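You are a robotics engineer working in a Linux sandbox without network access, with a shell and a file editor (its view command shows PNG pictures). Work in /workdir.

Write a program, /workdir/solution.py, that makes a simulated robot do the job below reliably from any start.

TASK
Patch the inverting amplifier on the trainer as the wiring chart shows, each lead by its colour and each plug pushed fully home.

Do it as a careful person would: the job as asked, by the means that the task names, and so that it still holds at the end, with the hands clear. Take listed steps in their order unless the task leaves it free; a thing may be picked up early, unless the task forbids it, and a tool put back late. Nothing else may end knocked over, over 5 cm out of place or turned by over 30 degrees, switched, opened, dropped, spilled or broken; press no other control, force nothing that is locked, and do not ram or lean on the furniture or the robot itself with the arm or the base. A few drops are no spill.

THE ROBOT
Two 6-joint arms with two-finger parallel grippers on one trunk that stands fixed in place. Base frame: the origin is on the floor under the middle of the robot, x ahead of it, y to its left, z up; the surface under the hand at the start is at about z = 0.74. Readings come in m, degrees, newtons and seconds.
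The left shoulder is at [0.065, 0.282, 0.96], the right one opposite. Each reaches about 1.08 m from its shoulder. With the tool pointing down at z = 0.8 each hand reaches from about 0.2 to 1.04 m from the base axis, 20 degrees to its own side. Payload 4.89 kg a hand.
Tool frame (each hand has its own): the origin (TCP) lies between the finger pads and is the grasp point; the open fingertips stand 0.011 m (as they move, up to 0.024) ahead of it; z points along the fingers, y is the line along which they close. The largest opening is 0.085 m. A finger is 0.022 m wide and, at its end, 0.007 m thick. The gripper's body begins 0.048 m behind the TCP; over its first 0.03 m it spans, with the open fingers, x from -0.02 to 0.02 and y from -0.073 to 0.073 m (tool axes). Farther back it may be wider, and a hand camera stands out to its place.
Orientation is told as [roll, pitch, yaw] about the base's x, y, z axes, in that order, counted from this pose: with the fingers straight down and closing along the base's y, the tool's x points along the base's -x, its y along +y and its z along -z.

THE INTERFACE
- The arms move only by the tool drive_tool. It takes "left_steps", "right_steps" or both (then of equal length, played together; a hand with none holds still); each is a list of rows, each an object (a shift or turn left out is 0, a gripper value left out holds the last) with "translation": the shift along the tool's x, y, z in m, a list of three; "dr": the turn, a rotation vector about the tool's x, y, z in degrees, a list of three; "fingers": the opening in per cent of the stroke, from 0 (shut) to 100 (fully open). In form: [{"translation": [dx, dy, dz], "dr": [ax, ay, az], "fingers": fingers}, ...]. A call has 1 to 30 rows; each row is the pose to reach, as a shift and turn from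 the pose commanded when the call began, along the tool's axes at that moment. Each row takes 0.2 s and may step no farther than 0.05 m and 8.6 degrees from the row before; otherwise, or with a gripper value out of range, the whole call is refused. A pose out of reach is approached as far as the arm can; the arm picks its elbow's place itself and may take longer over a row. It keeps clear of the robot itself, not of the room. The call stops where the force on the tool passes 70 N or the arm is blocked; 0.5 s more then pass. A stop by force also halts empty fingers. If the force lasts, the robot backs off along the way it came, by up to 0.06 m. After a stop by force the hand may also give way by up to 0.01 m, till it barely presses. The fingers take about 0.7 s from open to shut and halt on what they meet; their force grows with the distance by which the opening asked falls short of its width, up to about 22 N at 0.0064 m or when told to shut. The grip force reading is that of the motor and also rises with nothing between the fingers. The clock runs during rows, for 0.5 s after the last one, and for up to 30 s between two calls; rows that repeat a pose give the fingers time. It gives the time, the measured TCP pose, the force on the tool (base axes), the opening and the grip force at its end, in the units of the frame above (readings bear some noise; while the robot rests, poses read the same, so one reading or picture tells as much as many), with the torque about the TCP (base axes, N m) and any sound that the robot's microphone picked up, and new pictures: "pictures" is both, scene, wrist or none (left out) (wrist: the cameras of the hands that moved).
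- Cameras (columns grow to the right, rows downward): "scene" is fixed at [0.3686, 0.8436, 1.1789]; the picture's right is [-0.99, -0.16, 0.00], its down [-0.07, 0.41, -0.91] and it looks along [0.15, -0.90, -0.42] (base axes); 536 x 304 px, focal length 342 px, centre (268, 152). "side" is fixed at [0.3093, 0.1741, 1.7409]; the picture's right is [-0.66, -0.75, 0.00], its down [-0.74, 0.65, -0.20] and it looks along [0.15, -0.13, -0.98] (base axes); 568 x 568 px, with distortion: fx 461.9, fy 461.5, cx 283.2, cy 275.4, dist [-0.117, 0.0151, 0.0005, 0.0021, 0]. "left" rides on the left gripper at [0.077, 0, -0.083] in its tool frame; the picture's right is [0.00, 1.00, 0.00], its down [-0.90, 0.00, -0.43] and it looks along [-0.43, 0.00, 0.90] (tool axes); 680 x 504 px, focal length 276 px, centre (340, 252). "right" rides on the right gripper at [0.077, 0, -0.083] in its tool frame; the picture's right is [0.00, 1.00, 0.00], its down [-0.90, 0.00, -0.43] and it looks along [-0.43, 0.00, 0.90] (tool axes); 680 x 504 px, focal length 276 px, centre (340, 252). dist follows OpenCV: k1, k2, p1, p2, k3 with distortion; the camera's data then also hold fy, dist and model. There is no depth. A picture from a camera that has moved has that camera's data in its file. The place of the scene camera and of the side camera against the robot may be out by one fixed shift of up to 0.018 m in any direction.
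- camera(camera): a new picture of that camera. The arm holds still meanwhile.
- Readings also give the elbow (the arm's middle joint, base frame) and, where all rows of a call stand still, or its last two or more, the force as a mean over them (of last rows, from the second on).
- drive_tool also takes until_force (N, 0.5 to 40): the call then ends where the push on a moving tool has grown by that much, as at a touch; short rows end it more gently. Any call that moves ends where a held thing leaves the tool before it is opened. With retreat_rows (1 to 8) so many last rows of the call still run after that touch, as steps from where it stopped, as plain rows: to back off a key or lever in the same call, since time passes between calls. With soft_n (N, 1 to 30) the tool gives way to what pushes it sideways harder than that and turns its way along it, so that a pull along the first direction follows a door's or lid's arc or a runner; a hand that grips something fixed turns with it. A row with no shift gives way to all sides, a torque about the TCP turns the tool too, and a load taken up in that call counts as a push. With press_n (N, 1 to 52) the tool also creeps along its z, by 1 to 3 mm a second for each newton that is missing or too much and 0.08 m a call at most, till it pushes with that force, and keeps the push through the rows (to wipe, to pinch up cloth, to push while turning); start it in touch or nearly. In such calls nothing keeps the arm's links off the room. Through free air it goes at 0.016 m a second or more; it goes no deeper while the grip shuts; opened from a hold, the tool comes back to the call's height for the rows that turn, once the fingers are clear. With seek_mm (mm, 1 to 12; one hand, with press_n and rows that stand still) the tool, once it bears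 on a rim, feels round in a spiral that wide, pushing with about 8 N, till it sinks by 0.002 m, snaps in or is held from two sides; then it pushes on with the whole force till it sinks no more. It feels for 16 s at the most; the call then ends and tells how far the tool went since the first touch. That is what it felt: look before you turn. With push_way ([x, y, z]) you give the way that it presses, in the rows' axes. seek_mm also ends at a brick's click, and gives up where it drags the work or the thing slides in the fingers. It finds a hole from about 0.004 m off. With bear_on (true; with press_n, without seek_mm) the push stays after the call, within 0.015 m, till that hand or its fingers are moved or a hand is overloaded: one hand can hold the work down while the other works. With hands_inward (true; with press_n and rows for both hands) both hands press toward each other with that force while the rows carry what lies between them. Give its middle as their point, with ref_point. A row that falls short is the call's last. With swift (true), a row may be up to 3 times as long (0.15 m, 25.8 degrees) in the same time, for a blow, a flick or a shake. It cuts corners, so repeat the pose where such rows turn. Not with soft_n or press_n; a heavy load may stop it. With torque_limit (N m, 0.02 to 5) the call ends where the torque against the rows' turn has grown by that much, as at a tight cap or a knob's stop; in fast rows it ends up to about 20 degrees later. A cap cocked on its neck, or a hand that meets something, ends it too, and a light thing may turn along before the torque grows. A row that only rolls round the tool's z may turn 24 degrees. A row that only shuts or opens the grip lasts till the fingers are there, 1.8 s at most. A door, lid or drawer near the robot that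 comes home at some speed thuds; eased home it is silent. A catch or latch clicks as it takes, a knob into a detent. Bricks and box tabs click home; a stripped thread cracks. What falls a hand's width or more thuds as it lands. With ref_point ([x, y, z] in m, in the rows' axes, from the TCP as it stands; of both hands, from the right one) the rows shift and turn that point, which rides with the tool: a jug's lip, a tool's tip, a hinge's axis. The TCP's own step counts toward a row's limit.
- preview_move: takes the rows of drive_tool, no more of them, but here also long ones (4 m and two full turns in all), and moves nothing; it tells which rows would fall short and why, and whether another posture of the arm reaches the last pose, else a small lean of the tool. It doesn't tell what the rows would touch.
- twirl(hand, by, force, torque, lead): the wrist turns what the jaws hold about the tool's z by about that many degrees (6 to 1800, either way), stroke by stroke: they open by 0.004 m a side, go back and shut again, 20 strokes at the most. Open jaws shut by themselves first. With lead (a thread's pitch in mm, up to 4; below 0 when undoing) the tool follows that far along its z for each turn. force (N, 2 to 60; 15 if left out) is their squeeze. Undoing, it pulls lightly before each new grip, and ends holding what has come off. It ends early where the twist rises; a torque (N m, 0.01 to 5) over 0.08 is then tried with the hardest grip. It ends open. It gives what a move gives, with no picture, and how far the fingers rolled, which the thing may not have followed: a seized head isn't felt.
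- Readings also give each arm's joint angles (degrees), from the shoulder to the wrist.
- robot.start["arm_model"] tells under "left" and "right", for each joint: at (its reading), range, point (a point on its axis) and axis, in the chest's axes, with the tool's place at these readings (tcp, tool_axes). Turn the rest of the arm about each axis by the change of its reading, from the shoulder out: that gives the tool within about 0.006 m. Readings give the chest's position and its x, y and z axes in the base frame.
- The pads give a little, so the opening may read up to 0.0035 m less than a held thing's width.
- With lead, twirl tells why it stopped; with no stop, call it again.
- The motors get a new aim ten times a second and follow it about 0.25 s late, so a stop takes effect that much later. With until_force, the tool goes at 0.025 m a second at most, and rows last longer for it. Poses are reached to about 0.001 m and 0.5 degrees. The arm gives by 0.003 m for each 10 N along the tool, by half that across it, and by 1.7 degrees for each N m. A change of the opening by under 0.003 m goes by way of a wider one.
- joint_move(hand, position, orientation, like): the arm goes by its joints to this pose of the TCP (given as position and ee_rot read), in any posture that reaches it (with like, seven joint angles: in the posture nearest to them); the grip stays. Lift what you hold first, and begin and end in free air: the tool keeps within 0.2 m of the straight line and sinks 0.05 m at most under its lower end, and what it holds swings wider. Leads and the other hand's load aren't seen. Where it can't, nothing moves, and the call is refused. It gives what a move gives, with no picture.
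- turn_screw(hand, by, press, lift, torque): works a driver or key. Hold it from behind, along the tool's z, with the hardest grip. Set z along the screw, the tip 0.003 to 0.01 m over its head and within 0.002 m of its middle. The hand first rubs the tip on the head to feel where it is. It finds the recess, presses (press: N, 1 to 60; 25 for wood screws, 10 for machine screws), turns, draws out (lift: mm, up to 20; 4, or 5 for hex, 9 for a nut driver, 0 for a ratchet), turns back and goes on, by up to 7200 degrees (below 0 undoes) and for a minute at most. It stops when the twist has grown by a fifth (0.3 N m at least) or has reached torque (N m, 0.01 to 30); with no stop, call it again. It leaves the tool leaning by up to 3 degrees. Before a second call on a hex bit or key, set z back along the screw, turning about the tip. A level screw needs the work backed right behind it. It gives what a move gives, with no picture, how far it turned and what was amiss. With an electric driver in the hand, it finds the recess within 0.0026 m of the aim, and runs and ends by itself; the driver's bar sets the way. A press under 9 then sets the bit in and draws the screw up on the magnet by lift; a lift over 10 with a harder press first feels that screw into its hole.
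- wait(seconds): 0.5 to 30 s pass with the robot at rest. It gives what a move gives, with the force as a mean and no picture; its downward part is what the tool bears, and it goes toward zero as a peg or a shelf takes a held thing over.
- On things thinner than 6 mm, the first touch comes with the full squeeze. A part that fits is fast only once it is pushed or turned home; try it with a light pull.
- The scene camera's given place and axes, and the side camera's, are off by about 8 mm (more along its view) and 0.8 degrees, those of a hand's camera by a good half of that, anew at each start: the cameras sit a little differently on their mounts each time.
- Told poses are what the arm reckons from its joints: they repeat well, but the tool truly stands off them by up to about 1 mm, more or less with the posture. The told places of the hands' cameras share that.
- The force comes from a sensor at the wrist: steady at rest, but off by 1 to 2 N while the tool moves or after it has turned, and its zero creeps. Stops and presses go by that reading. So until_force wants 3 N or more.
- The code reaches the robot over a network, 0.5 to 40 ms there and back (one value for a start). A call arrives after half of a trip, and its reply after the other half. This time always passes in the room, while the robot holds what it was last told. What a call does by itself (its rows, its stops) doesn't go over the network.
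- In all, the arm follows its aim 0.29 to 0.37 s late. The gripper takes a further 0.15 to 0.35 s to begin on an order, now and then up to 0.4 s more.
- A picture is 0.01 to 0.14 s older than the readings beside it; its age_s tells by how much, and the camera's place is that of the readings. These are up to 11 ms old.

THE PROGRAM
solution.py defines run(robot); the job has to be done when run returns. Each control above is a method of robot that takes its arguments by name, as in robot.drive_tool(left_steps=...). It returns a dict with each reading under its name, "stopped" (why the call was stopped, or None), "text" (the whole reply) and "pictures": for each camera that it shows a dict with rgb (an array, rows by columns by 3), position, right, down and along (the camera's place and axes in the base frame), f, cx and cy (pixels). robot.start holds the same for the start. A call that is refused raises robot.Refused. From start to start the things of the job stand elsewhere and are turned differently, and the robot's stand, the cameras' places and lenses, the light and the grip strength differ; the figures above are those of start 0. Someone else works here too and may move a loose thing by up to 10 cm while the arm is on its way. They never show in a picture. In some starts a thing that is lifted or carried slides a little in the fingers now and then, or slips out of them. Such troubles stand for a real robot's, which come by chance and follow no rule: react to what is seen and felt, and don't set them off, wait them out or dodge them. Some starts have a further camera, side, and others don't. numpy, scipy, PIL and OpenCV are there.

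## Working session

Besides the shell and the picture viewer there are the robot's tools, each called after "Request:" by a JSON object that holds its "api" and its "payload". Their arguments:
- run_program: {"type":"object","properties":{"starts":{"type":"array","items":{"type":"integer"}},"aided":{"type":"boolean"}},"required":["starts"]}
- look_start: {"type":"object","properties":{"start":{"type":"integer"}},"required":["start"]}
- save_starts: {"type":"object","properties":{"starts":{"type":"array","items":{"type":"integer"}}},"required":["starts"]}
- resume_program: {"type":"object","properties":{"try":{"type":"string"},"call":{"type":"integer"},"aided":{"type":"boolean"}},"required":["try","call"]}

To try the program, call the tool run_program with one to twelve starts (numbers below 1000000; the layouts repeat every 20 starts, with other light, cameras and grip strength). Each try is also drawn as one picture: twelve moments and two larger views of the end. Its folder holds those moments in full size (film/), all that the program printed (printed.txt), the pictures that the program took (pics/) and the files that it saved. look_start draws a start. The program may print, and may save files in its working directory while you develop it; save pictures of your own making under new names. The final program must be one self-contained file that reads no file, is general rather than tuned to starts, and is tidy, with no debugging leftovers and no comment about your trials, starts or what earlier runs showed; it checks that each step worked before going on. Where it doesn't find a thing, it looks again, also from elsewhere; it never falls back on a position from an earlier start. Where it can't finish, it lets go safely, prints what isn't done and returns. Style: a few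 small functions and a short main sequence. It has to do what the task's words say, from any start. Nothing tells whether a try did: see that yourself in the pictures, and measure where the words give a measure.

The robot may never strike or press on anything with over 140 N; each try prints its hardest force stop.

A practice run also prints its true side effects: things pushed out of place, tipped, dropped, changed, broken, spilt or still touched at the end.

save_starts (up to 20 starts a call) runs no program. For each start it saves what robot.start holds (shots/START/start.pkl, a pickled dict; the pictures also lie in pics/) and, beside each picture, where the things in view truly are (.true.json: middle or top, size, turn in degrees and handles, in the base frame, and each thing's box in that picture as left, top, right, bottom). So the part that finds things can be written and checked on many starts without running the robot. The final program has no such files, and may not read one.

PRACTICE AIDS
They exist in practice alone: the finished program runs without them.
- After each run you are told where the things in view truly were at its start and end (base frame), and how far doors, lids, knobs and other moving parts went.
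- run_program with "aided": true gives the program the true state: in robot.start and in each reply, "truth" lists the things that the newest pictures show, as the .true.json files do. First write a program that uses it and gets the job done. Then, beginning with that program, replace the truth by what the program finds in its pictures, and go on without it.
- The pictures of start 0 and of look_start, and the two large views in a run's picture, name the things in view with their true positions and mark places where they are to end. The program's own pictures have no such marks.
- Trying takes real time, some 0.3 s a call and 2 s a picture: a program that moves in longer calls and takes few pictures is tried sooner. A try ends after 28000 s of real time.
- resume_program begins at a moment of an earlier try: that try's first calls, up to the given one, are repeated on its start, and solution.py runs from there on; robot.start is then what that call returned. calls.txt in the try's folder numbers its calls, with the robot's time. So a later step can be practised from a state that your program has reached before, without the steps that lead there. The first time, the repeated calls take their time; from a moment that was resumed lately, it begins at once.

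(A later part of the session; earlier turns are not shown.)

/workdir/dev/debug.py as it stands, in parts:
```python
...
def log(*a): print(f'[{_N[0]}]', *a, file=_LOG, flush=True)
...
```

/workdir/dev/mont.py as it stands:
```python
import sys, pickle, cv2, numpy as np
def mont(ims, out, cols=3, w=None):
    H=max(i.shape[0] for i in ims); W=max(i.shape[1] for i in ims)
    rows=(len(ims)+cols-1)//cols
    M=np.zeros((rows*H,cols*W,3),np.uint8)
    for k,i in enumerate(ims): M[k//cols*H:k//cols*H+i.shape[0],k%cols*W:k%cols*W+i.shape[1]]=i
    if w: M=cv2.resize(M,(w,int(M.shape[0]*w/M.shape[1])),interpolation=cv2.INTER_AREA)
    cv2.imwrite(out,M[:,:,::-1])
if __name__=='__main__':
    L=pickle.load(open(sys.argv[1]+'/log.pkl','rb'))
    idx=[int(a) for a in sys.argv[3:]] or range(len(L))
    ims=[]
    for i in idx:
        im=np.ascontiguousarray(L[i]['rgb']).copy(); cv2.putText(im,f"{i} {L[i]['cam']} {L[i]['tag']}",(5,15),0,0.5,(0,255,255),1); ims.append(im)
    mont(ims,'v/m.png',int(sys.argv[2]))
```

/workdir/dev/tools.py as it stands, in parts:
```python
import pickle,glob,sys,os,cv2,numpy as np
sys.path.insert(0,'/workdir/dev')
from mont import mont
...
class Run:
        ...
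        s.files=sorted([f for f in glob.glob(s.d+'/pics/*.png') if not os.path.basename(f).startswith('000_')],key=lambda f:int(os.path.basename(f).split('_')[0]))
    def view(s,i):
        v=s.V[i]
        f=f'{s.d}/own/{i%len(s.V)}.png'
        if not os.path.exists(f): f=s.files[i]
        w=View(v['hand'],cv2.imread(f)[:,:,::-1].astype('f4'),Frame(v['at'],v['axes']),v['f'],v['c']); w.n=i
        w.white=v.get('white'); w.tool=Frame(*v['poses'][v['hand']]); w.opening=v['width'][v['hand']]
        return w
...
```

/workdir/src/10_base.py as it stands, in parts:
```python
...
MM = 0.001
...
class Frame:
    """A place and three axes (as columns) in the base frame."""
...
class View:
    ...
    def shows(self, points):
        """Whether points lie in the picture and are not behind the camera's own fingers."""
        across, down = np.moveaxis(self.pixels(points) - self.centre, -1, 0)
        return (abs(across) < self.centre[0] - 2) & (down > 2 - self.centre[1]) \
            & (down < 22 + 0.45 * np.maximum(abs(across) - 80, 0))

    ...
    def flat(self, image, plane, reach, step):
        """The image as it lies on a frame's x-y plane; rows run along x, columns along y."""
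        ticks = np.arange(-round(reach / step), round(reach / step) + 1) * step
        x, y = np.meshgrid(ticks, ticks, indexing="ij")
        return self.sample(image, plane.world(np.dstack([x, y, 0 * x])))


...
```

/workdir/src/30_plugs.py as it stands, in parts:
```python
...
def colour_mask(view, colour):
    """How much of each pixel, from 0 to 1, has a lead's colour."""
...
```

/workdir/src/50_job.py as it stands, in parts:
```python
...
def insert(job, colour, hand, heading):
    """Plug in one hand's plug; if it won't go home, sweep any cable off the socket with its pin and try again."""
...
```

View /workdir/v/m.png

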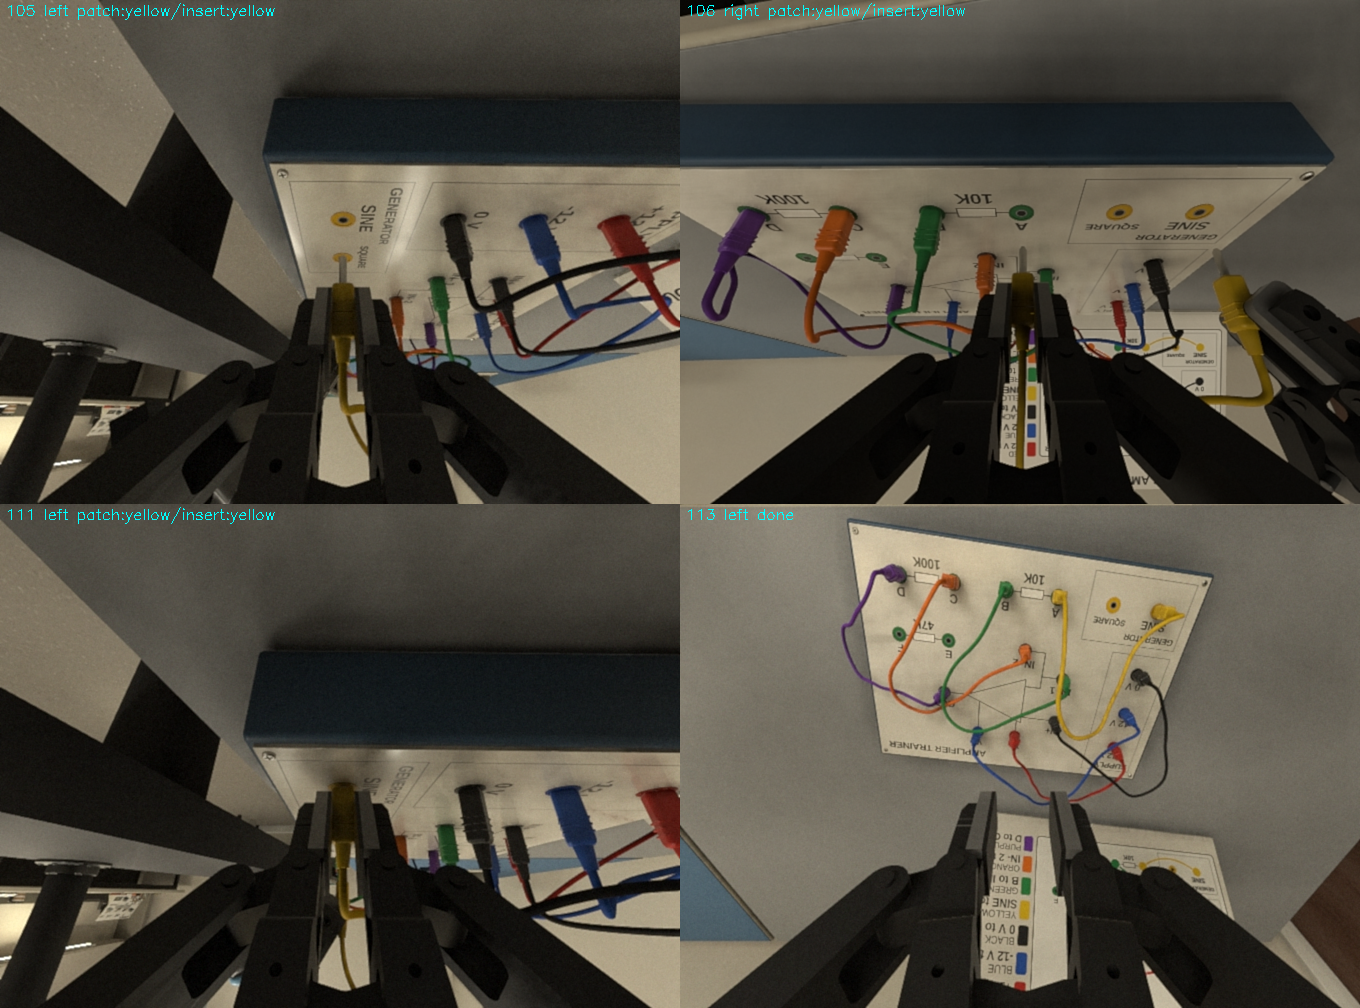

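```bash
cd /workdir && f(){ awk -F'[][]' -v a=$2 -v b=$3 '$2>=a && $2<=b' runs/$1/log.txt | grep -vE "refit_panel|pic |> push|< push" | sed 's/stopped in row . (.* hand)://; s/the \(left\|right\) tool went since the first touch//; s/  */ /g' | cut -c1-${4:-260}; }; f 014_start20 262 282; echo; f 014_start5 336 358
```

```text
[262] drive t545 l [0.4555, 0.0592, 0.8202] F[-1.2, -0.8, 1.1] w0.0108 {'press_n': 16, 'seek_mm': 6} it sank and bears again, or is held from two sides {'': [-0.0003, 0.0008, -0.0066], 'heard': 'snap'}
[263] drive t546 l [0.4554, 0.0594, 0.8197] F[-3.1, 0.9, 25.2] w0.0108 
[264] drive t548 l [0.4557, 0.0588, 0.82] F[0.2, -2.1, 1.7] w0.0108 
[264] spring 0.29999999999996696
[264] < insert None cpu0.2
[264] > insert [., orange, right, 0.2523]
[267] drive t549 r [0.4027, -0.0387, 0.8405] F[-0.1, 0.1, -0.2] w0.0113 
[268] drive t567 r [0.4033, -0.0434, 0.8367] F[2.4, 1.2, 6.8] w0.0113 {'press_n': 16, 'seek_mm': 6} {'': [0.0006, -0.005, -0.0033]}
[269] drive t568 r [0.4032, -0.0444, 0.8575] F[-0.8, 0.0, -0.7] w0.0113 {'until_force': 30} 
[272] drive t575 r [0.4162, -0.0385, 0.8375] F[-0.5, -0.5, -0.4] w0.0113 
[273] drive t576 r [0.403, -0.039, 0.8404] F[0.3, -0.2, -0.5] w0.0113 
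[274] drive t592 r [0.3954, -0.0424, 0.8155] F[-1.1, -0.1, 0.6] w0.0113 {'press_n': 16, 'seek_mm': 6} it sank and bears again, or is held from two sides {'': [-0.0074, -0.0033, -0.0215]}
[275] drive t594 r [0.3955, -0.0426, 0.8602] F[0.2, -0.2, -0.9] w0.0113 {'until_force': 30} 
[278] drive t601 r [0.4166, -0.0384, 0.837] F[0.1, -0.3, -0.1] w0.0113 
[279] drive t602 r [0.4026, -0.0386, 0.841] F[0.5, 0.0, -0.1] w0.0113 
[280] drive t621 r [0.4061, -0.0438, 0.816] F[1.5, 4.3, 6.9] w0.0113 {'press_n': 16, 'seek_mm': 6} {'': [0.0037, -0.0049, -0.0043]}
[281] drive t624 r [0.4054, -0.0451, 0.857] F[-0.1, -0.4, -0.6] w0.0113 {'until_force': 30} 
[281] ! insert Trouble('a plug does not go home')
[281] TROUBLE orange a plug does not go home
[281] > rise [.]
[282] drive t631 l [0.4558, 0.0595, 0.9895] F[0.2, -0.3, -0.7] w0.0108 | r [0.4056, -0.0455, 1.0272] F[0.0, -0.2, 0.2] w0.0113 {'until_force': 20} {'heard': 'pop'}
[282] < rise None cpu0.0
[282] > meeting_spot [., [0.4558 0.0595 0.9895]]
[282] < meeting_spot [0.5229 0.3436 0.9296] cpu0.4
[282] > hang_out [., left, [0.5229 0.3436 0.9296]]

[336] drive t719 r [0.5872, 0.2923, 0.9633] F[-0.1, 1.0, -1.6] w0.0101 
[336] < take_hanging None cpu0.0
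[336] > socket_headings [., yellow]
[336] room 0.012415226098877673 (30, 90)
[336] < socket_headings {left: -60.1, right: -0.1042} cpu0.3
[336] > carry_over [., yellow, {left: -60.1, right: -0.1042}]
[337] drive t725 l [0.4677, 0.1581, 1.0165] F[-3.5, 3.1, 2.4] w0.0108 | r [0.4614, 0.0411, 1.0178] F[0.0, 0.1, -0.7] w0.0101 
[337] INHAND right new ax/lat/face [-0.7 0. -0.4]
[339] SHAPE yellow [35. -9. 8.] top 47
[340] drive t732 l [0.4678, 0.1583, 0.8625] F[-0.1, 0.1, -0.2] w0.0108 | r [0.4617, 0.0409, 0.8633] F[-0.1, -0.3, 0.5] w0.0101 {'until_force': 8} 
[340] < carry_over None cpu0.2
[340] > insert [., yellow, left, -60.1]
[343] drive t734 l [0.4685, 0.1566, 0.8399] F[0.1, -0.1, 0.2] w0.0108 
[344] drive t742 l [0.4696, 0.1546, 0.8232] F[-0.4, 0.1, 1.4] w0.0108 {'press_n': 16, 'seek_mm': 6} it sank and bears again, or is held from two sides {'': [0.001, -0.0019, -0.0108]}
[345] drive t744 l [0.4697, 0.1542, 0.8611] F[-0.3, 0.3, -0.9] w0.0108 {'until_force': 30} 
[348] drive t751 l [0.4822, 0.1574, 0.8376] F[-0.8, 0.1, -0.8] w0.0108 
[349] drive t752 l [0.4681, 0.1575, 0.8406] F[-0.2, 0.1, -0.7] w0.0108 
[350] drive t761 l [0.469, 0.1559, 0.8218] F[-0.6, 0.5, 1.3] w0.0108 {'press_n': 16, 'seek_mm': 6} it sank and bears again, or is held from two sides {'': [0.0009, -0.0019, -0.0123]}
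[351] drive t764 l [0.4689, 0.1553, 0.8606] F[0.1, 0.1, -0.9] w0.0108 {'until_force': 30} 
[354] drive t770 l [0.4821, 0.1577, 0.8374] F[0.1, -0.5, -1.1] w0.0108 
[355] drive t772 l [0.4681, 0.1566, 0.8413] F[0.6, 0.3, -1.2] w0.0108 
[356] drive t780 l [0.4689, 0.1554, 0.8222] F[-0.3, 1.3, -0.4] w0.0108 {'press_n': 16, 'seek_mm': 6} it sank and bears again, or is held from two sides {'': [0.0007, -0.0012, -0.0115]}
[357] drive t782 l [0.4686, 0.1549, 0.8609] F[0.1, 0.1, -0.4] w0.0108 {'until_force': 30} 
[357] ! insert Trouble('a plug does not go home')
[357] TROUBLE yellow a plug does not go home
[357] > rise [.]
[358] drive t788 l [0.4692, 0.155, 0.9907] F[-0.2, -0.1, -0.3] w0.0108 | r [0.4617, 0.0407, 0.9924] F[-0.2, -0.5, -0.6] w0.0101 {'until_force': 20} 
[358] INHAND left new ax/lat/face [-1.8 0.2 2. ]
[358] < rise None cpu0.0
[358] > meeting_spot [., [0.4692 0.155 0.9907]]
[358] < meeting_spot [0.5897 0.3149 0.9303] cpu0.4
[358] > hang_out [., right, [0.5897 0.3149 0.9303]]
```

```bash
cd /workdir && cat > cl.sh <<'E'
#!/bin/bash
# cl.sh RUN FROM TO [width]: log lines of a range of calls
awk -F'[][]' -v a=$2 -v b=$3 '$2>=a && $2<=b' /workdir/runs/$1/log.txt | grep -vE "refit_panel|> push|< push|None cpu" | sed 's/stopped in row . (.* hand)://; s/the \(left\|right\) tool went since the first touch//; s/it sank and bears again, or is held from two sides/sank/; s/  */ /g; s/drive //' | cut -c1-${4:-260}
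E
chmod +x cl.sh; ./cl.sh 014_start20 236 267 200| grep -E "INHAND|pic|find_plugs|pick" | grep -v "> find"; ./cl.sh 014_start5 312 347 200 | grep -E "INHAND|pic|find_plugs|pick"| grep -v "> find"
```

```text
[236] pic 71 left
[236] < find_plugs [P([0.6161 0.2851 0.7448] [ 0.051 -0.999 0. ] d0.06)] cpu0.2
[247] pic 72 right
[249] pic 73 right
[251] pic 74 right
[251] < find_plugs [P([0.5234 0.3431 0.9399] [-0.01 0.021 -1. ] d0.08)] cpu0.6
[256] pic 75 left
[257] pic 76 right
[259] pic 77 left
[260] pic 78 right
[265] pic 79 left
[266] pic 80 right
[312] pic 93 right
[312] < find_plugs [] cpu0.0
[314] pic 94 left
[314] < find_plugs [P([0.3884 0.2762 0.7453] [-0.877 -0.481 0. ] d0.21)] cpu0.2
[315] pic 95 right
[315] < find_plugs [] cpu0.0
[315] > choose_pick [., {Plug(middle=array([0.3884, 0.2762, 0.7453]), pin=array([-0.8768, -0.4808, 0. ]), doubt=np.float64(0.20870603867866894)): 0.2601}]
[315] < choose_pick [left, P([0.3884 0.2762 0.7453] [-0.877 -0.481 0. ] d0.21), 35] cpu0.0
[318] pic 96 left
[318] < find_plugs [P([0.3896 0.2762 0.7453] [-0.9 -0.436 0. ] d0.22)] cpu0.2
[322] INHAND left new ax/lat/face [-1.5 -0.1 2.2]
[329] pic 97 right
[331] pic 98 right
[333] pic 99 right
[333] < find_plugs [P([0.5902 0.3076 0.9443] [-0.006 -0.029 -1. ] d0.06)] cpu0.5
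[337] INHAND right new ax/lat/face [-0.7 0. -0.4]
[338] pic 100 left
[339] pic 101 right
[341] pic 102 left
[342] pic 103 right
[346] pic 104 left
[347] pic 105 right
```

```bash
cd /workdir && cat > dev/crop.py <<'E'
import sys; sys.path.insert(0,'/workdir/dev')
from tools import *
# crop.py COLS x0 y0 x1 y1 scale RUN:i,j,k ...
c=int(sys.argv[1]); x0,y0,x1,y1=map(int,sys.argv[2:6]); s=float(sys.argv[6]); ims=[]
for a in sys.argv[7:]:
    d,l=a.split(':'); r=Run(d)
    for i in l.split(','):
        im=cv2.resize(r.view(int(i)).rgb[y0:y1,x0:x1].astype('u1'),None,fx=s,fy=s,interpolation=cv2.INTER_CUBIC); cv2.putText(im,f'{d} {i}',(3,12),0,0.4,(0,255,255),1); ims.append(im)
mont(ims,'/workdir/v/m.png',c)
E
python dev/crop.py 3 190 90 490 350 1.5 014_start20:74,80,82 014_start5:96,102,103
```

```text
(no output)
```

View /workdir/v/m.png

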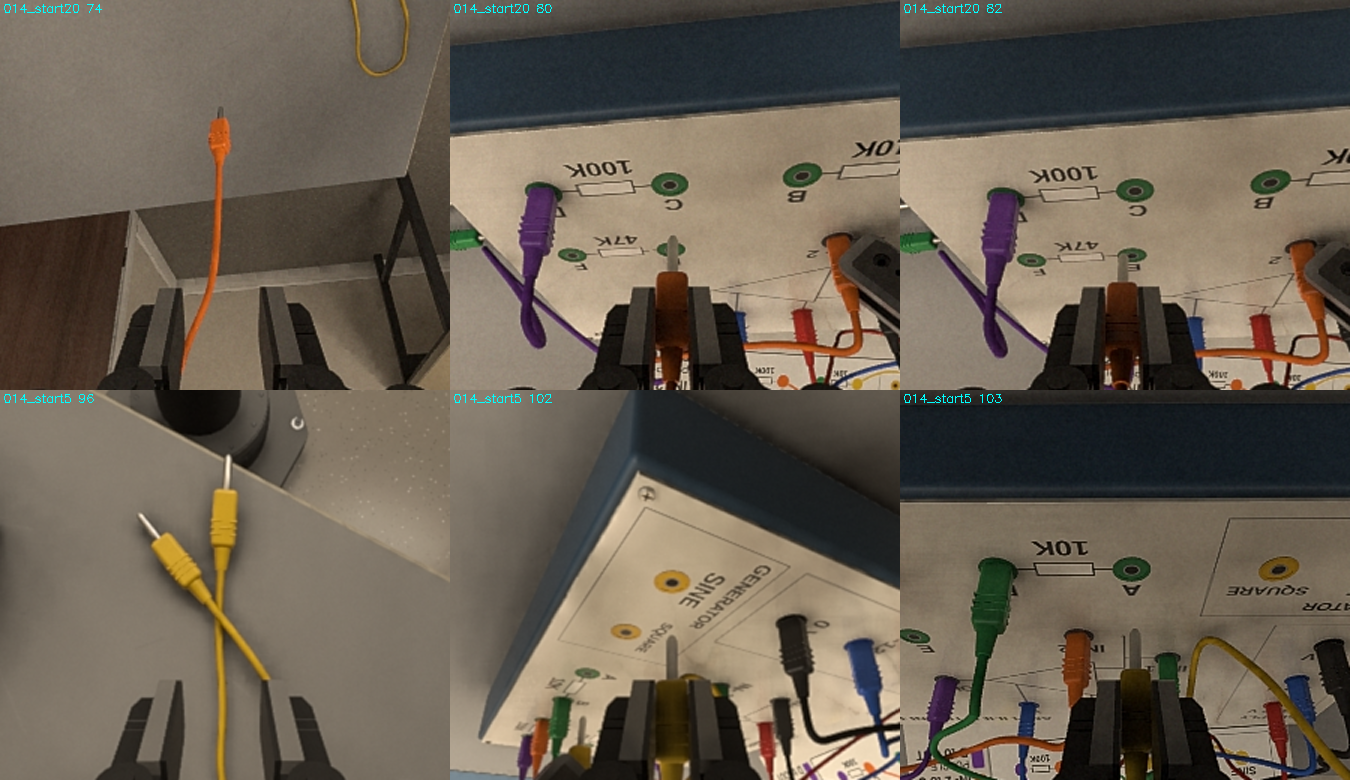

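```bash
cd /workdir && grep -n "green" runs/011_start20/log.txt | grep -E "> (insert|plug|push|seat)" | cut -c1-100; awk '/> insert \[., green/,/> withdraw/' runs/011_start20/log.txt | grep drive | sed 's/stopped in row . (.* hand)://; s/the \(left\|right\) tool went since the first touch//; s/it sank and bears again, or is held from two sides/sank/; s/  */ /g; s/drive //' | cut -c1-200 | head -20; ./cl.sh 014_start19 168 186 330 | grep -v "> find"
```

```text
[168] t338 l [0.3731, 0.1003, 0.8263] F[0.3, 0.4, -0.4] w0.0239 | r [0.4654, -0.0001, 0.8202] F[0.0, -0.3, -0.1] w0.0239 
[169] t346 l [0.2709, 0.14, 0.9693] F[0.5, -0.5, 0.2] w0.0239 | r [0.5176, -0.0917, 0.9655] F[-0.1, 0.0, -0.5] w0.0239 {'until_force': 4} 
[169] > rise [.]
[170] t347 l [0.2715, 0.1394, 0.9941] F[-0.7, -0.1, -0.4] w0.0239 | r [0.5178, -0.0921, 0.9898] F[0.4, -0.4, -0.6] w0.0239 {'until_force': 5} 
[170] > patch [., purple]
[170] > pick_up [., purple]
[171] t354 l [0.397, 0.3103, 1.0022] F[0.0, 4.6, -4.7] w0.0239 | r [0.4254, -0.3597, 1.0022] F[-6.5, 1.8, -0.8] w0.0239 
[172] t356 l [0.413, 0.3328, 1.0032] F[0.9, 4.6, -5.3] w0.0239 | r [0.4134, -0.3962, 1.0038] F[-6.7, 2.8, -1.8] w0.0239 
[173] pic 54 left
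[173] < find_plugs [] cpu0.0
[174] pic 55 right
[174] < find_plugs [P([ 0.2937 -0.2504 0.7452] [0.415 0.91 0. ] d0.04), P([ 0.2577 -0.2336 0.7452] [0.416 0.909 0. ] d0.05), P([ 0.7117 -0.1906 0.7452] [0.93 0.366 0. ] d0.32)] cpu0.9
[174] > choose_pick [., {Plug(middle=array([ 0.2937, -0.2504, 0.7452]), pin=array([0.4153, 0.9097, 0. ]), doubt=np.float64(0.036201135957649865)): 0.005051, Plug(middle=array([ 0.2577, -0.2336, 0.7452]), pin=array([0.416 , 0.9094, 0. ]), doubt=np.float64(0.05012555011267346)): 0.08081}]
[174] < choose_pick [left, P([ 0.2937 -0.2504 0.7452] [0.415 0.91 0. ] d0.04), 90] cpu0.0
[175] t360 r [0.5505, -0.5194, 1.1499] F[-4.8, 1.0, -1.0] w0.0239 
[176] t367 l [0.2851, -0.2507, 1.007] F[-1.0, -1.4, 1.1] w0.0239 
[177] t369 l [0.2762, -0.2892, 0.8595] F[-0.8, -2.4, 2.1] w0.0239 
[178] pic 56 left
[178] < find_plugs [P([ 0.2923 -0.2504 0.7452] [0.422 0.906 0. ] d0.02)] cpu0.2
[179] t371 l [0.2911, -0.253, 0.7857] F[-1.0, -1.9, 2.2] w0.0239 
[180] t372 l [0.2913, -0.253, 0.7652] F[-0.6, -0.4, -0.3] w0.0239 {'until_force': 6} 
[181] t374 l [0.2913, -0.253, 0.7652] F[-0.7, -0.3, -0.1] w0.0112 
[182] t377 l [0.2818, -0.2721, 0.8652] F[0.2, 0.0, -0.3] w0.0112 
[182] > meeting_spot [., [ 0.2818 -0.2721 0.8652]]
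[182] < meeting_spot [ 0.4432 -0.3317 0.9302] cpu0.4
[182] > hang_out [., left, [ 0.4432 -0.3317 0.9302]]
[183] t382 l [0.281, -0.2711, 1.14] F[0.2, -0.4, -1.1] w0.0108 
[184] t384 l [0.3733, -0.2749, 1.2146] F[-0.1, 0.2, -1.2] w0.0112 | r [0.4349, -0.4532, 1.147] F[-2.8, -0.6, 0.3] w0.0239 {'left hand out of reach, approached as far as the arm can': 'row 7 (row 7: joint 3 at its end (1 is at the shoulder); short by 0.007 m and 1.0 degrees)'}
[184] ! hang_out FellShort('the left hand fell short of its aim')
[184] TROUBLE purple the left hand fell short of its aim
[184] > rise [.]
[184] > meeting_spot [., [ 0.3733 -0.2749 1.2146]]
[184] < meeting_spot [ 0.4432 -0.3317 0.9302] cpu0.4
[184] > hang_out [., left, [ 0.4432 -0.3317 0.9302]]
[185] t385 l [0.3731, -0.2749, 1.2147] F[0.0, -0.4, -1.1] w0.0112 
[186] t386 l [0.3752, -0.2741, 1.2159] F[-1.2, 0.6, -1.0] w0.0112 | r [0.4183, -0.4429, 1.1464] F[-3.1, -1.0, 0.6] w0.0239 {'left hand out of reach, approached as far as the arm can': 'row 1 (row 1: joint 3 at its end (1 is at the shoulder); short by 0.018 m and 3.0 degrees)'}
[186] ! hang_out FellShort('the left hand fell short of its aim')
[186] TROUBLE purple the left hand fell short of its aim
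[186] > rise [.]
[186] > meeting_spot [., [ 0.3752 -0.2741 1.2159]]
[186] < meeting_spot [ 0.4432 -0.3317 0.9302] cpu0.4
[186] > hang_out [., left, [ 0.4432 -0.3317 0.9302]]
```

```bash
cd /workdir && grep -n "green" runs/011_start20/log.txt | grep -E "> " | cut -c1-80 | tail -8; sed -n '/def arm_balls/,+3p' src/40_room.py; cat dev/m4.py | head -60; python - <<'E'
import pickle,glob
s=pickle.load(open(sorted(glob.glob('/workdir/shots/*/start.pkl'))[0],'rb'))
import pprint
m=s['arm_model']
for h in m:
    print(h)
    v=m[h]
    if isinstance(v,dict):
        for k in v: print(' ',k,v[k])
    else: print(v)
E
```

```text
504:[278] > patch [., green]
505:[278] > pick_up [., green]
508:[280] > find_plugs [[V98], green, [0.4928 0.3234 0.7448], [0.35 0.2  0.  ], 
511:[281] > find_plugs [[V99], green, [ 0.4928 -0.2366  0.7448], [0.35 0.2  0.  
517:[284] > find_plugs [[V100], green, [ 0.4963 -0.1907  0.7448], [0.012 0.012 0
531:[290] > take_hanging [., left, green, [ 0.5228 -0.2566  0.9298]]
536:[295] > find_plugs [[V101, V102], green, [ 0.5228 -0.2566  0.9298], [0.06 0.
545:[300] > plan_sockets [., green]
def arm_balls(hand, pose):
    """Balls (x, y, z, radius) that fill a hand and its arm at a pose; None if it is out of easy reach."""
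    side = SIDE[hand]
    shoulder = np.array([0.06, side * 0.42, 0.96])
import sys,json; sys.path.insert(0,'dev'); from tools import *
S={}
for s in (3,4,7,8,11,13,14,16,19):
    r=Run(f'006_start{s}'); n=[x for x in r.notes if x[0]=='panel'][0]; P=Frame(n[1],n[2])
    th={}
    for f in glob.glob(f'shots/{s}/pics/*.true.json'):
        for t in json.load(open(f))['things']:
            if 'plug' in t['name']: th[(t['name'].split()[0],tuple(t['centre']))]=t
    for h in SIDE:
        ws=[]
        for i in range(1,15):
            v=r.view(i)
            if v.hand==h: ws.append(np.median(v.flat(v.rgb,P,0.1,2*MM).reshape(-1,3),0))
        ws=np.array(ws); q=ws/ws[:,1:2]; w=np.median(q,0)
        tb=[]
        for i in range(len(r.V)-6,len(r.V)-2):
            v=r.view(i)
            if v.hand!=h: continue
            tb.append(np.median(v.flat(v.rgb,P.nudged([0,SIDE[h]*0.33,-0.05]),0.08,2*MM).reshape(-1,3),0))
            for (c,p) in th:
                p=np.array(p)+[0,SIDE[h]*0.003,0]; u=v.pixels(p)
                if 20<u[0]<660 and 20<u[1]<290 and (p[1]-P.at[1])*SIDE[h]>0:
                    S.setdefault(c,[]).append(np.r_[np.median(v.flat(v.rgb,Frame(p,np.eye(3)),0.003,MM).reshape(-1,3),0)/w,tb[-1][1]])
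        print(s,h,'white',w.round(2),'sd',q.std(0).round(3),'G',ws[:,1].min(),ws[:,1].max(),'table',(tb[1]/w).round(), 'cal',(n[3][h]*1000).round(1))
for c,a in S.items():
    a=np.array(a); hsv=cv2.cvtColor(a[None,:,:3].astype('f4'),cv2.COLOR_RGB2HSV)[0]; hsv[:,0]=(hsv[:,0]+30)%360-30; hsv[:,2]/=a[:,3]
    print(c,np.median(a,0).round(),np.percentile(hsv,[0,50,100],axis=0).T.round(2).tolist())
left
  at [-1.84, 10.07, 0.0, 90.32, 100.42, 89.95, -1.78]
  range [[-170.0, 170.0], [-95.0, 112.0], [0.0, 0.0], [2.0, 164.0], [-66.0, 273.0], [-170.0, 170.0], [-175.0, 175.0]]
  point [[0.06, 0.42, 0.0], [0.0644, 0.2821, 0.0], [0.0644, 0.2821, 0.0], [0.1345, 0.4154, 0.4184], [0.5199, 0.4278, 0.3477], [0.524, 0.3008, 0.3477], [0.624, 0.304, 0.2478]]
  axis [[0.0, 0.0, -1.0], [-0.0321, 0.9995, 0.0], [0.0, 0.0, 0.0], [-0.0321, 0.9995, 0.0], [0.0321, -0.9995, 0.0], [0.9995, 0.0321, 0.0006], [-0.0006, 0.0008, 1.0]]
  slides [False, False, False, False, False, False, False]
  tcp [0.6241, 0.3038, 0.1058]
  tool_axes [[-1.0, -0.001, -0.0006], [-0.001, 1.0, -0.0008], [0.0006, -0.0008, -1.0]]
right
  at [-1.79, 12.81, 0.0, 96.77, 109.53, 90.05, -1.78]
  range [[-170.0, 170.0], [-95.0, 112.0], [0.0, 0.0], [2.0, 164.0], [-66.0, 273.0], [-170.0, 170.0], [-175.0, 175.0]]
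  point [[0.06, -0.42, 0.0], [0.0643, -0.2821, 0.0], [0.0643, -0.2821, 0.0], [0.1544, -0.4159, 0.4144], [0.5236, -0.4275, 0.283], [0.5275, -0.3005, 0.283], [0.6274, -0.3037, 0.1829]]
  axis [[0.0, 0.0, 1.0], [0.0312, 0.9995, 0.0], [0.0, 0.0, 0.0], [0.0312, 0.9995, 0.0], [-0.0312, -0.9995, 0.0], [-0.9995, 0.0312, 0.0009], [-0.001, -0.0008, -1.0]]
  slides [False, False, False, False, False, False, False]
  tcp [0.6273, -0.3039, 0.0409]
  tool_axes [[-1.0, 0.0002, 0.001], [0.0002, 1.0, -0.0008], [-0.001, -0.0008, -1.0]]
```

```bash
cd /workdir && ./cl.sh 014_start7 120 282 330 | grep -E "choose_pick|SHAPE|room|< socket_h|> hang_out" | sed 's/np.float64//g; s/array//g; s/middle=//g; s/\(0\.[0-9][0-9][0-9]\)[0-9]*/\1/g'; ./cl.sh 014_start7 278 282; ls runs/014_start7/film; python - <<'E'
import sys; sys.path.insert(0,'/workdir/dev')
from tools import *
r=Run('014_start7')
for i,v in enumerate(r.V):
    if 'black' in v['tag']: print(i,v['hand'],v['tag'][12:],end='; ')
print(len(r.V))
E
```

```text
[134] > choose_pick [., {Plug(([0.682 , 0.250, 0.745 ]), pin=([ 0.251, -0.968 , 0. ]), doubt=(0.183)): 0.010}]
[134] < choose_pick [left, P([0.682 0.250 0.745 ] [ 0.251 -0.968 0. ] d0.18), 35] cpu0.0
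[141] > hang_out [., left, [0.639 0.280 0.93 ]]
[155] room 0.013 (30, 10)
[155] < socket_headings {left: -17.1, right: 122.9} cpu0.2
[158] SHAPE black [ -6. -12. 86.] top 151
[180] > choose_pick [., {Plug(([ 0.483, -0.265, 0.744]), pin=([0.548, 0.836, 0. ]), doubt=(0.034)): 0.068, Plug(([ 0.450, -0.243, 0.744]), pin=([0.551, 0.834, 0. ]), doubt=(0.040)): 0.078}]
[180] < choose_pick [right, P([ 0.450 -0.243 0.744] [0.551 0.834 0. ] d0.04), 70] cpu0.0
[187] > hang_out [., right, [ 0.639 -0.289 0.929]]
[201] > hang_out [., left, [ 0.639 -0.289 0.929]]
[215] room 0.017 (20, 30)
[215] < socket_headings {left: -135.3, right: -5.286} cpu0.2
[240] > choose_pick [., {Plug(([0.769, 0.241, 0.744]), pin=([-0.117, -0.993, 0. ]), doubt=(0.085)): 0, Plug(([0.729, 0.246, 0.744]), pin=([-0.122, -0.992, 0. ]), doubt=(0.100)): 0}]
[240] < choose_pick [left, P([0.729 0.246 0.744] [-0.123 -0.992 0. ] d0.10), 35] cpu0.0
[247] > hang_out [., left, [0.669 0.250 0.929]]
[261] room 0.015 (50, 60)
[261] < socket_headings {left: -70.43, right: -0.428} cpu0.2
[264] SHAPE orange [55. -7. 42.] top 60
[278] t559 r [0.5477, -0.1003, 0.8227] F[-0.1, -0.8, 1.2] w0.0111 
[278] spring 0.19999999999997797
[278] > withdraw [.]
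[279] t560 l [0.6032, -0.0032, 0.8192] F[0.2, -0.3, 0.2] w0.024 | r [0.5477, -0.1003, 0.8227] F[-0.8, -0.5, 0.9] w0.024 
[280] t565 l [0.5837, 0.0517, 0.8975] F[-0.6, -0.5, -3.0] w0.0237 | r [0.4899, -0.0987, 0.9024] F[1.0, 0.5, -0.8] w0.024 {'until_force': 4} the force on the tool changed by as much as was asked; the commanded pose now lies on the row's line, as far along as th
[281] pic 81 left
[282] pic 82 right
[282] ! withdraw RuntimeError('snag')
[282] ! patch RuntimeError('snag')
[282] Traceback (most recent call last):
[282] real 932 cpu 23
00_0s.png
01_25s.png
02_50s.png
03_76s.png
04_104s.png
05_136s.png
06_177s.png
07_228s.png
08_294s.png
09_367s.png
10_453s.png
11_565s.png
42 left pick_up:black; 43 right pick_up:black; 44 left pick_up:black; 45 right spot_hanging:black; 46 right spot_hanging:black; 47 right spot_hanging:black; 48 left carry_over:black; 49 right carry_over:black; 50 left insert:black; 51 right insert:black; 52 left insert:black; 53 right insert:black; 83
```

```bash
cd /workdir && python dev/tools.py 014_start7 3 42 44 49 80 81 82
```

```text
(no output)
```

View /workdir/v/m.png

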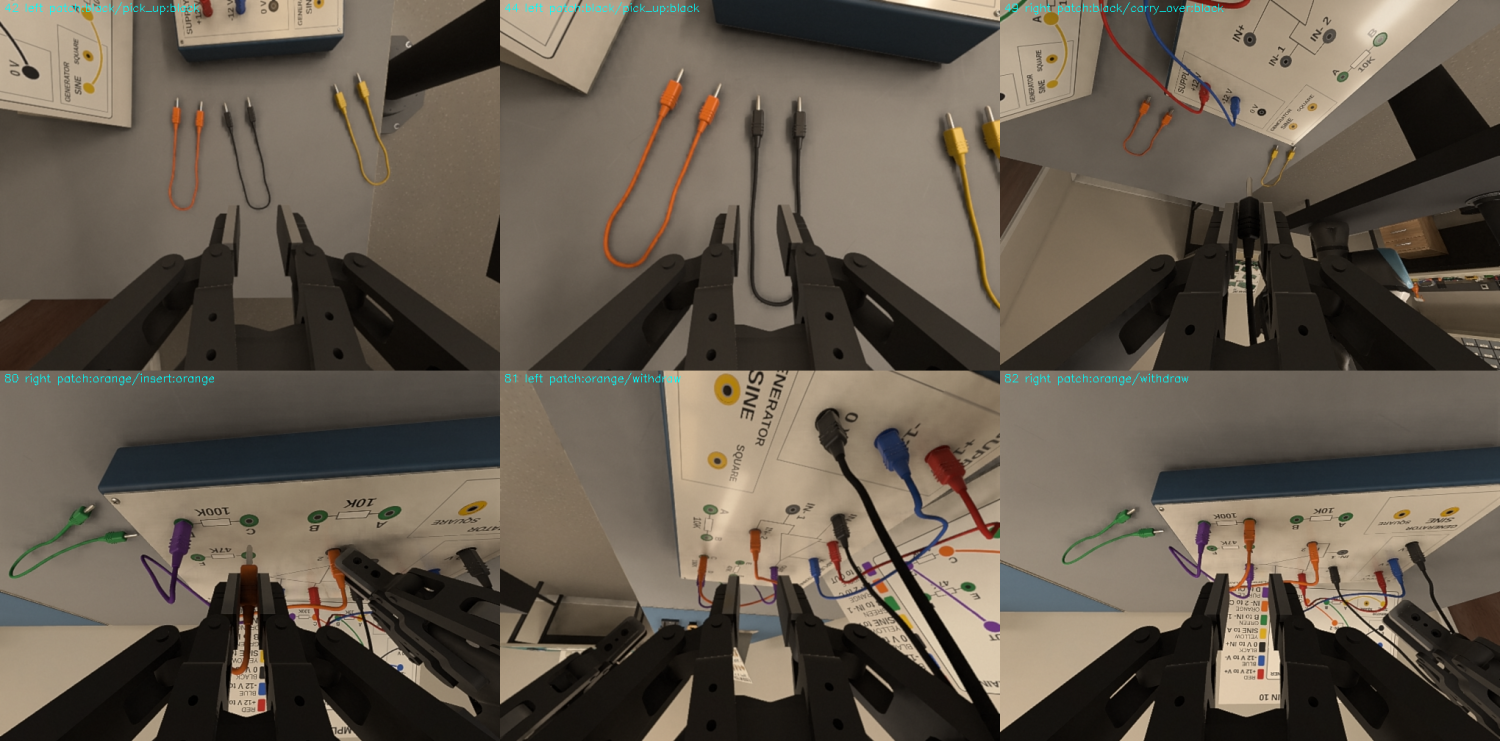

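```bash
cd /workdir && sed -i 's|w.white=v.get(.white.);|w.white=v.get("white"); w.raw=w.rgb; w.rgb=np.float32(w.rgb/w.white) if w.white is not None and wb else w.rgb;|; s|def view(s,i):|def view(s,i,wb=False):|' dev/tools.py && python - <<'E'
import sys; sys.path.insert(0,'/workdir/dev')
from tools import *
r=Run('014_start5'); ims=[]
for i,p,c in ((88,(.39,.276),'yellow'),(96,(.39,.276),'yellow')):
    v=r.view(i,True); P=Frame(np.array([*p,.745]),np.eye(3)); print(v.white)
    a=v.flat(v.rgb,P,0.06,0.0004); m=v.flat(colour_mask(v,c),P,0.06,0.0004)
    hsv=cv2.cvtColor(a,cv2.COLOR_RGB2HSV); print(hsv[150,150],hsv[280,20],hsv[20,280])
    ims+=[np.clip(a,0,255).astype('u1'),np.dstack([m*255]*3).astype('u1')]
r=Run('014_start7')
for i,p,c in ((42,(.66,.245),'black'),(44,(.66,.245),'black')):
    v=r.view(i,True); P=Frame(np.array([*p,.745]),np.eye(3)); print(v.white)
    a=v.flat(v.rgb,P,0.06,0.0004); m=v.flat(colour_mask(v,c),P,0.06,0.0004)
    ims+=[np.clip(a,0,255).astype('u1'),np.dstack([m*255]*3).astype('u1')]
mont(ims,'v/m.png',4)
E
```

```text
[1.1124 1.     0.8343]
[0. 0. 0.] [0. 0. 0.] [0. 0. 0.]
[1.1124 1.     0.8343]
[ 48.8043   0.7611 180.729 ] [222.7708   0.075  121.3007] [242.0193   0.0318 127.2316]
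[1.121 1.    0.839]
[1.121 1.    0.839]
```

View /workdir/v/m.png

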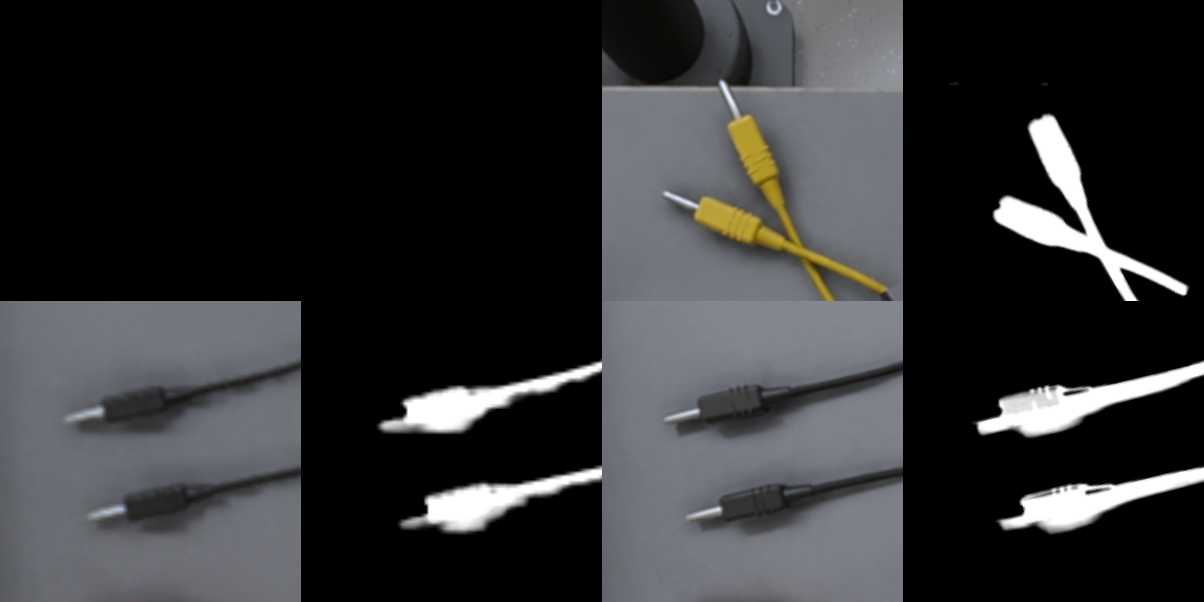

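```bash
cd /workdir && cat > dev/mkset.py <<'E'
import sys,json; sys.path.insert(0,'/workdir/dev'); from tools import *
S=[]
def things(T): return T if isinstance(T,list) else [t for v in T.values() for t in v]
for d in sorted(os.listdir('runs')):
    if d<'006' or not os.path.exists(f'runs/{d}/views.pkl'): continue
    r=Run(d); s=int(d.split('start')[1])%20
    if d.startswith('006'):
        n=[x for x in r.notes if x[0]=='panel']
        if not n: continue
        P=Frame(n[0][1],n[0][2]); th={}
        for f in glob.glob(f'shots/{s}/pics/*.true.json'):
            for t in json.load(open(f))['things']:
                if 'plug' in t['name']: th[(t['name'].split()[0],tuple(t['centre']))]=t
        for i in range(len(r.V)-6,len(r.V)-2):
            v=r.view(i); k=[j for j in range(1,15) if r.V[j]['hand']==v.hand][-1]; w=r.view(k); w=np.median(w.flat(w.rgb,P,0.05,2*MM),axis=(0,1)); w/=w[1]
            S.append(dict(d=d,i=i,white=w,plugs=list(th),kind='survey',panel=P.at))
    else:
        tr={n[1]:n[2] for n in r.notes if n[0]=='truth'}
        import re
        m=re.search(r'< calibrate F\(\[([^\]]*)\]',open(f'runs/{d}/log.txt').read())
        if not m: continue
        for i,v in enumerate(r.V):
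            if 'pick_up' in v['tag'] and i in tr and v.get('white') is not None:
                pl=sorted({(t['name'].split()[0],tuple(t['centre'])) for t in things(tr[i]) if 'plug' in t['name'] and 'centre' in t and t['centre'][2]<0.755})
                S.append(dict(d=d,i=i,white=v['white'],plugs=pl,kind='close' if v['at'][2]<0.99 else 'survey',panel=np.array(m.group(1).split(),float),col=v['tag'].split('pick_up:')[1].split('/')[0]))
pickle.dump(S,open('dev/set.pkl','wb')); print(len(S),sum(s['kind']=='close' for s in S))
E
python dev/mkset.py; cat > /tmp/t.py <<'E'
import sys; sys.path.insert(0,'/workdir/dev'); from tools import *
S=pickle.load(open('dev/set.pkl','rb')); ims=[]; seen=set()
for s in S:
    b=[np.array(p) for c,p in s['plugs'] if c=='black']
    if not b or s.get('col','black')!='black' or (s['d'].split('_')[1],s['kind']) in seen: continue
    r=Run(s['d']); v=r.view(s['i']); v.rgb=np.float32(v.rgb/s['white'])
    if not v.shows(b[0]) or v.hand!='left': continue
    seen.add((s['d'].split('_')[1],s['kind']))
    a=v.flat(v.rgb,Frame(np.mean(b,0),np.eye(3)),0.045,0.0004); a=np.clip(a*130/np.median(a),0,255).astype('u1'); cv2.putText(a,f"{s['d']} {s['i']}",(3,12),0,0.4,(0,255,255),1); ims.append(a)
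mont(ims,'v/m.png',6)
E
python /tmp/t.py
```

```text
277 81
```

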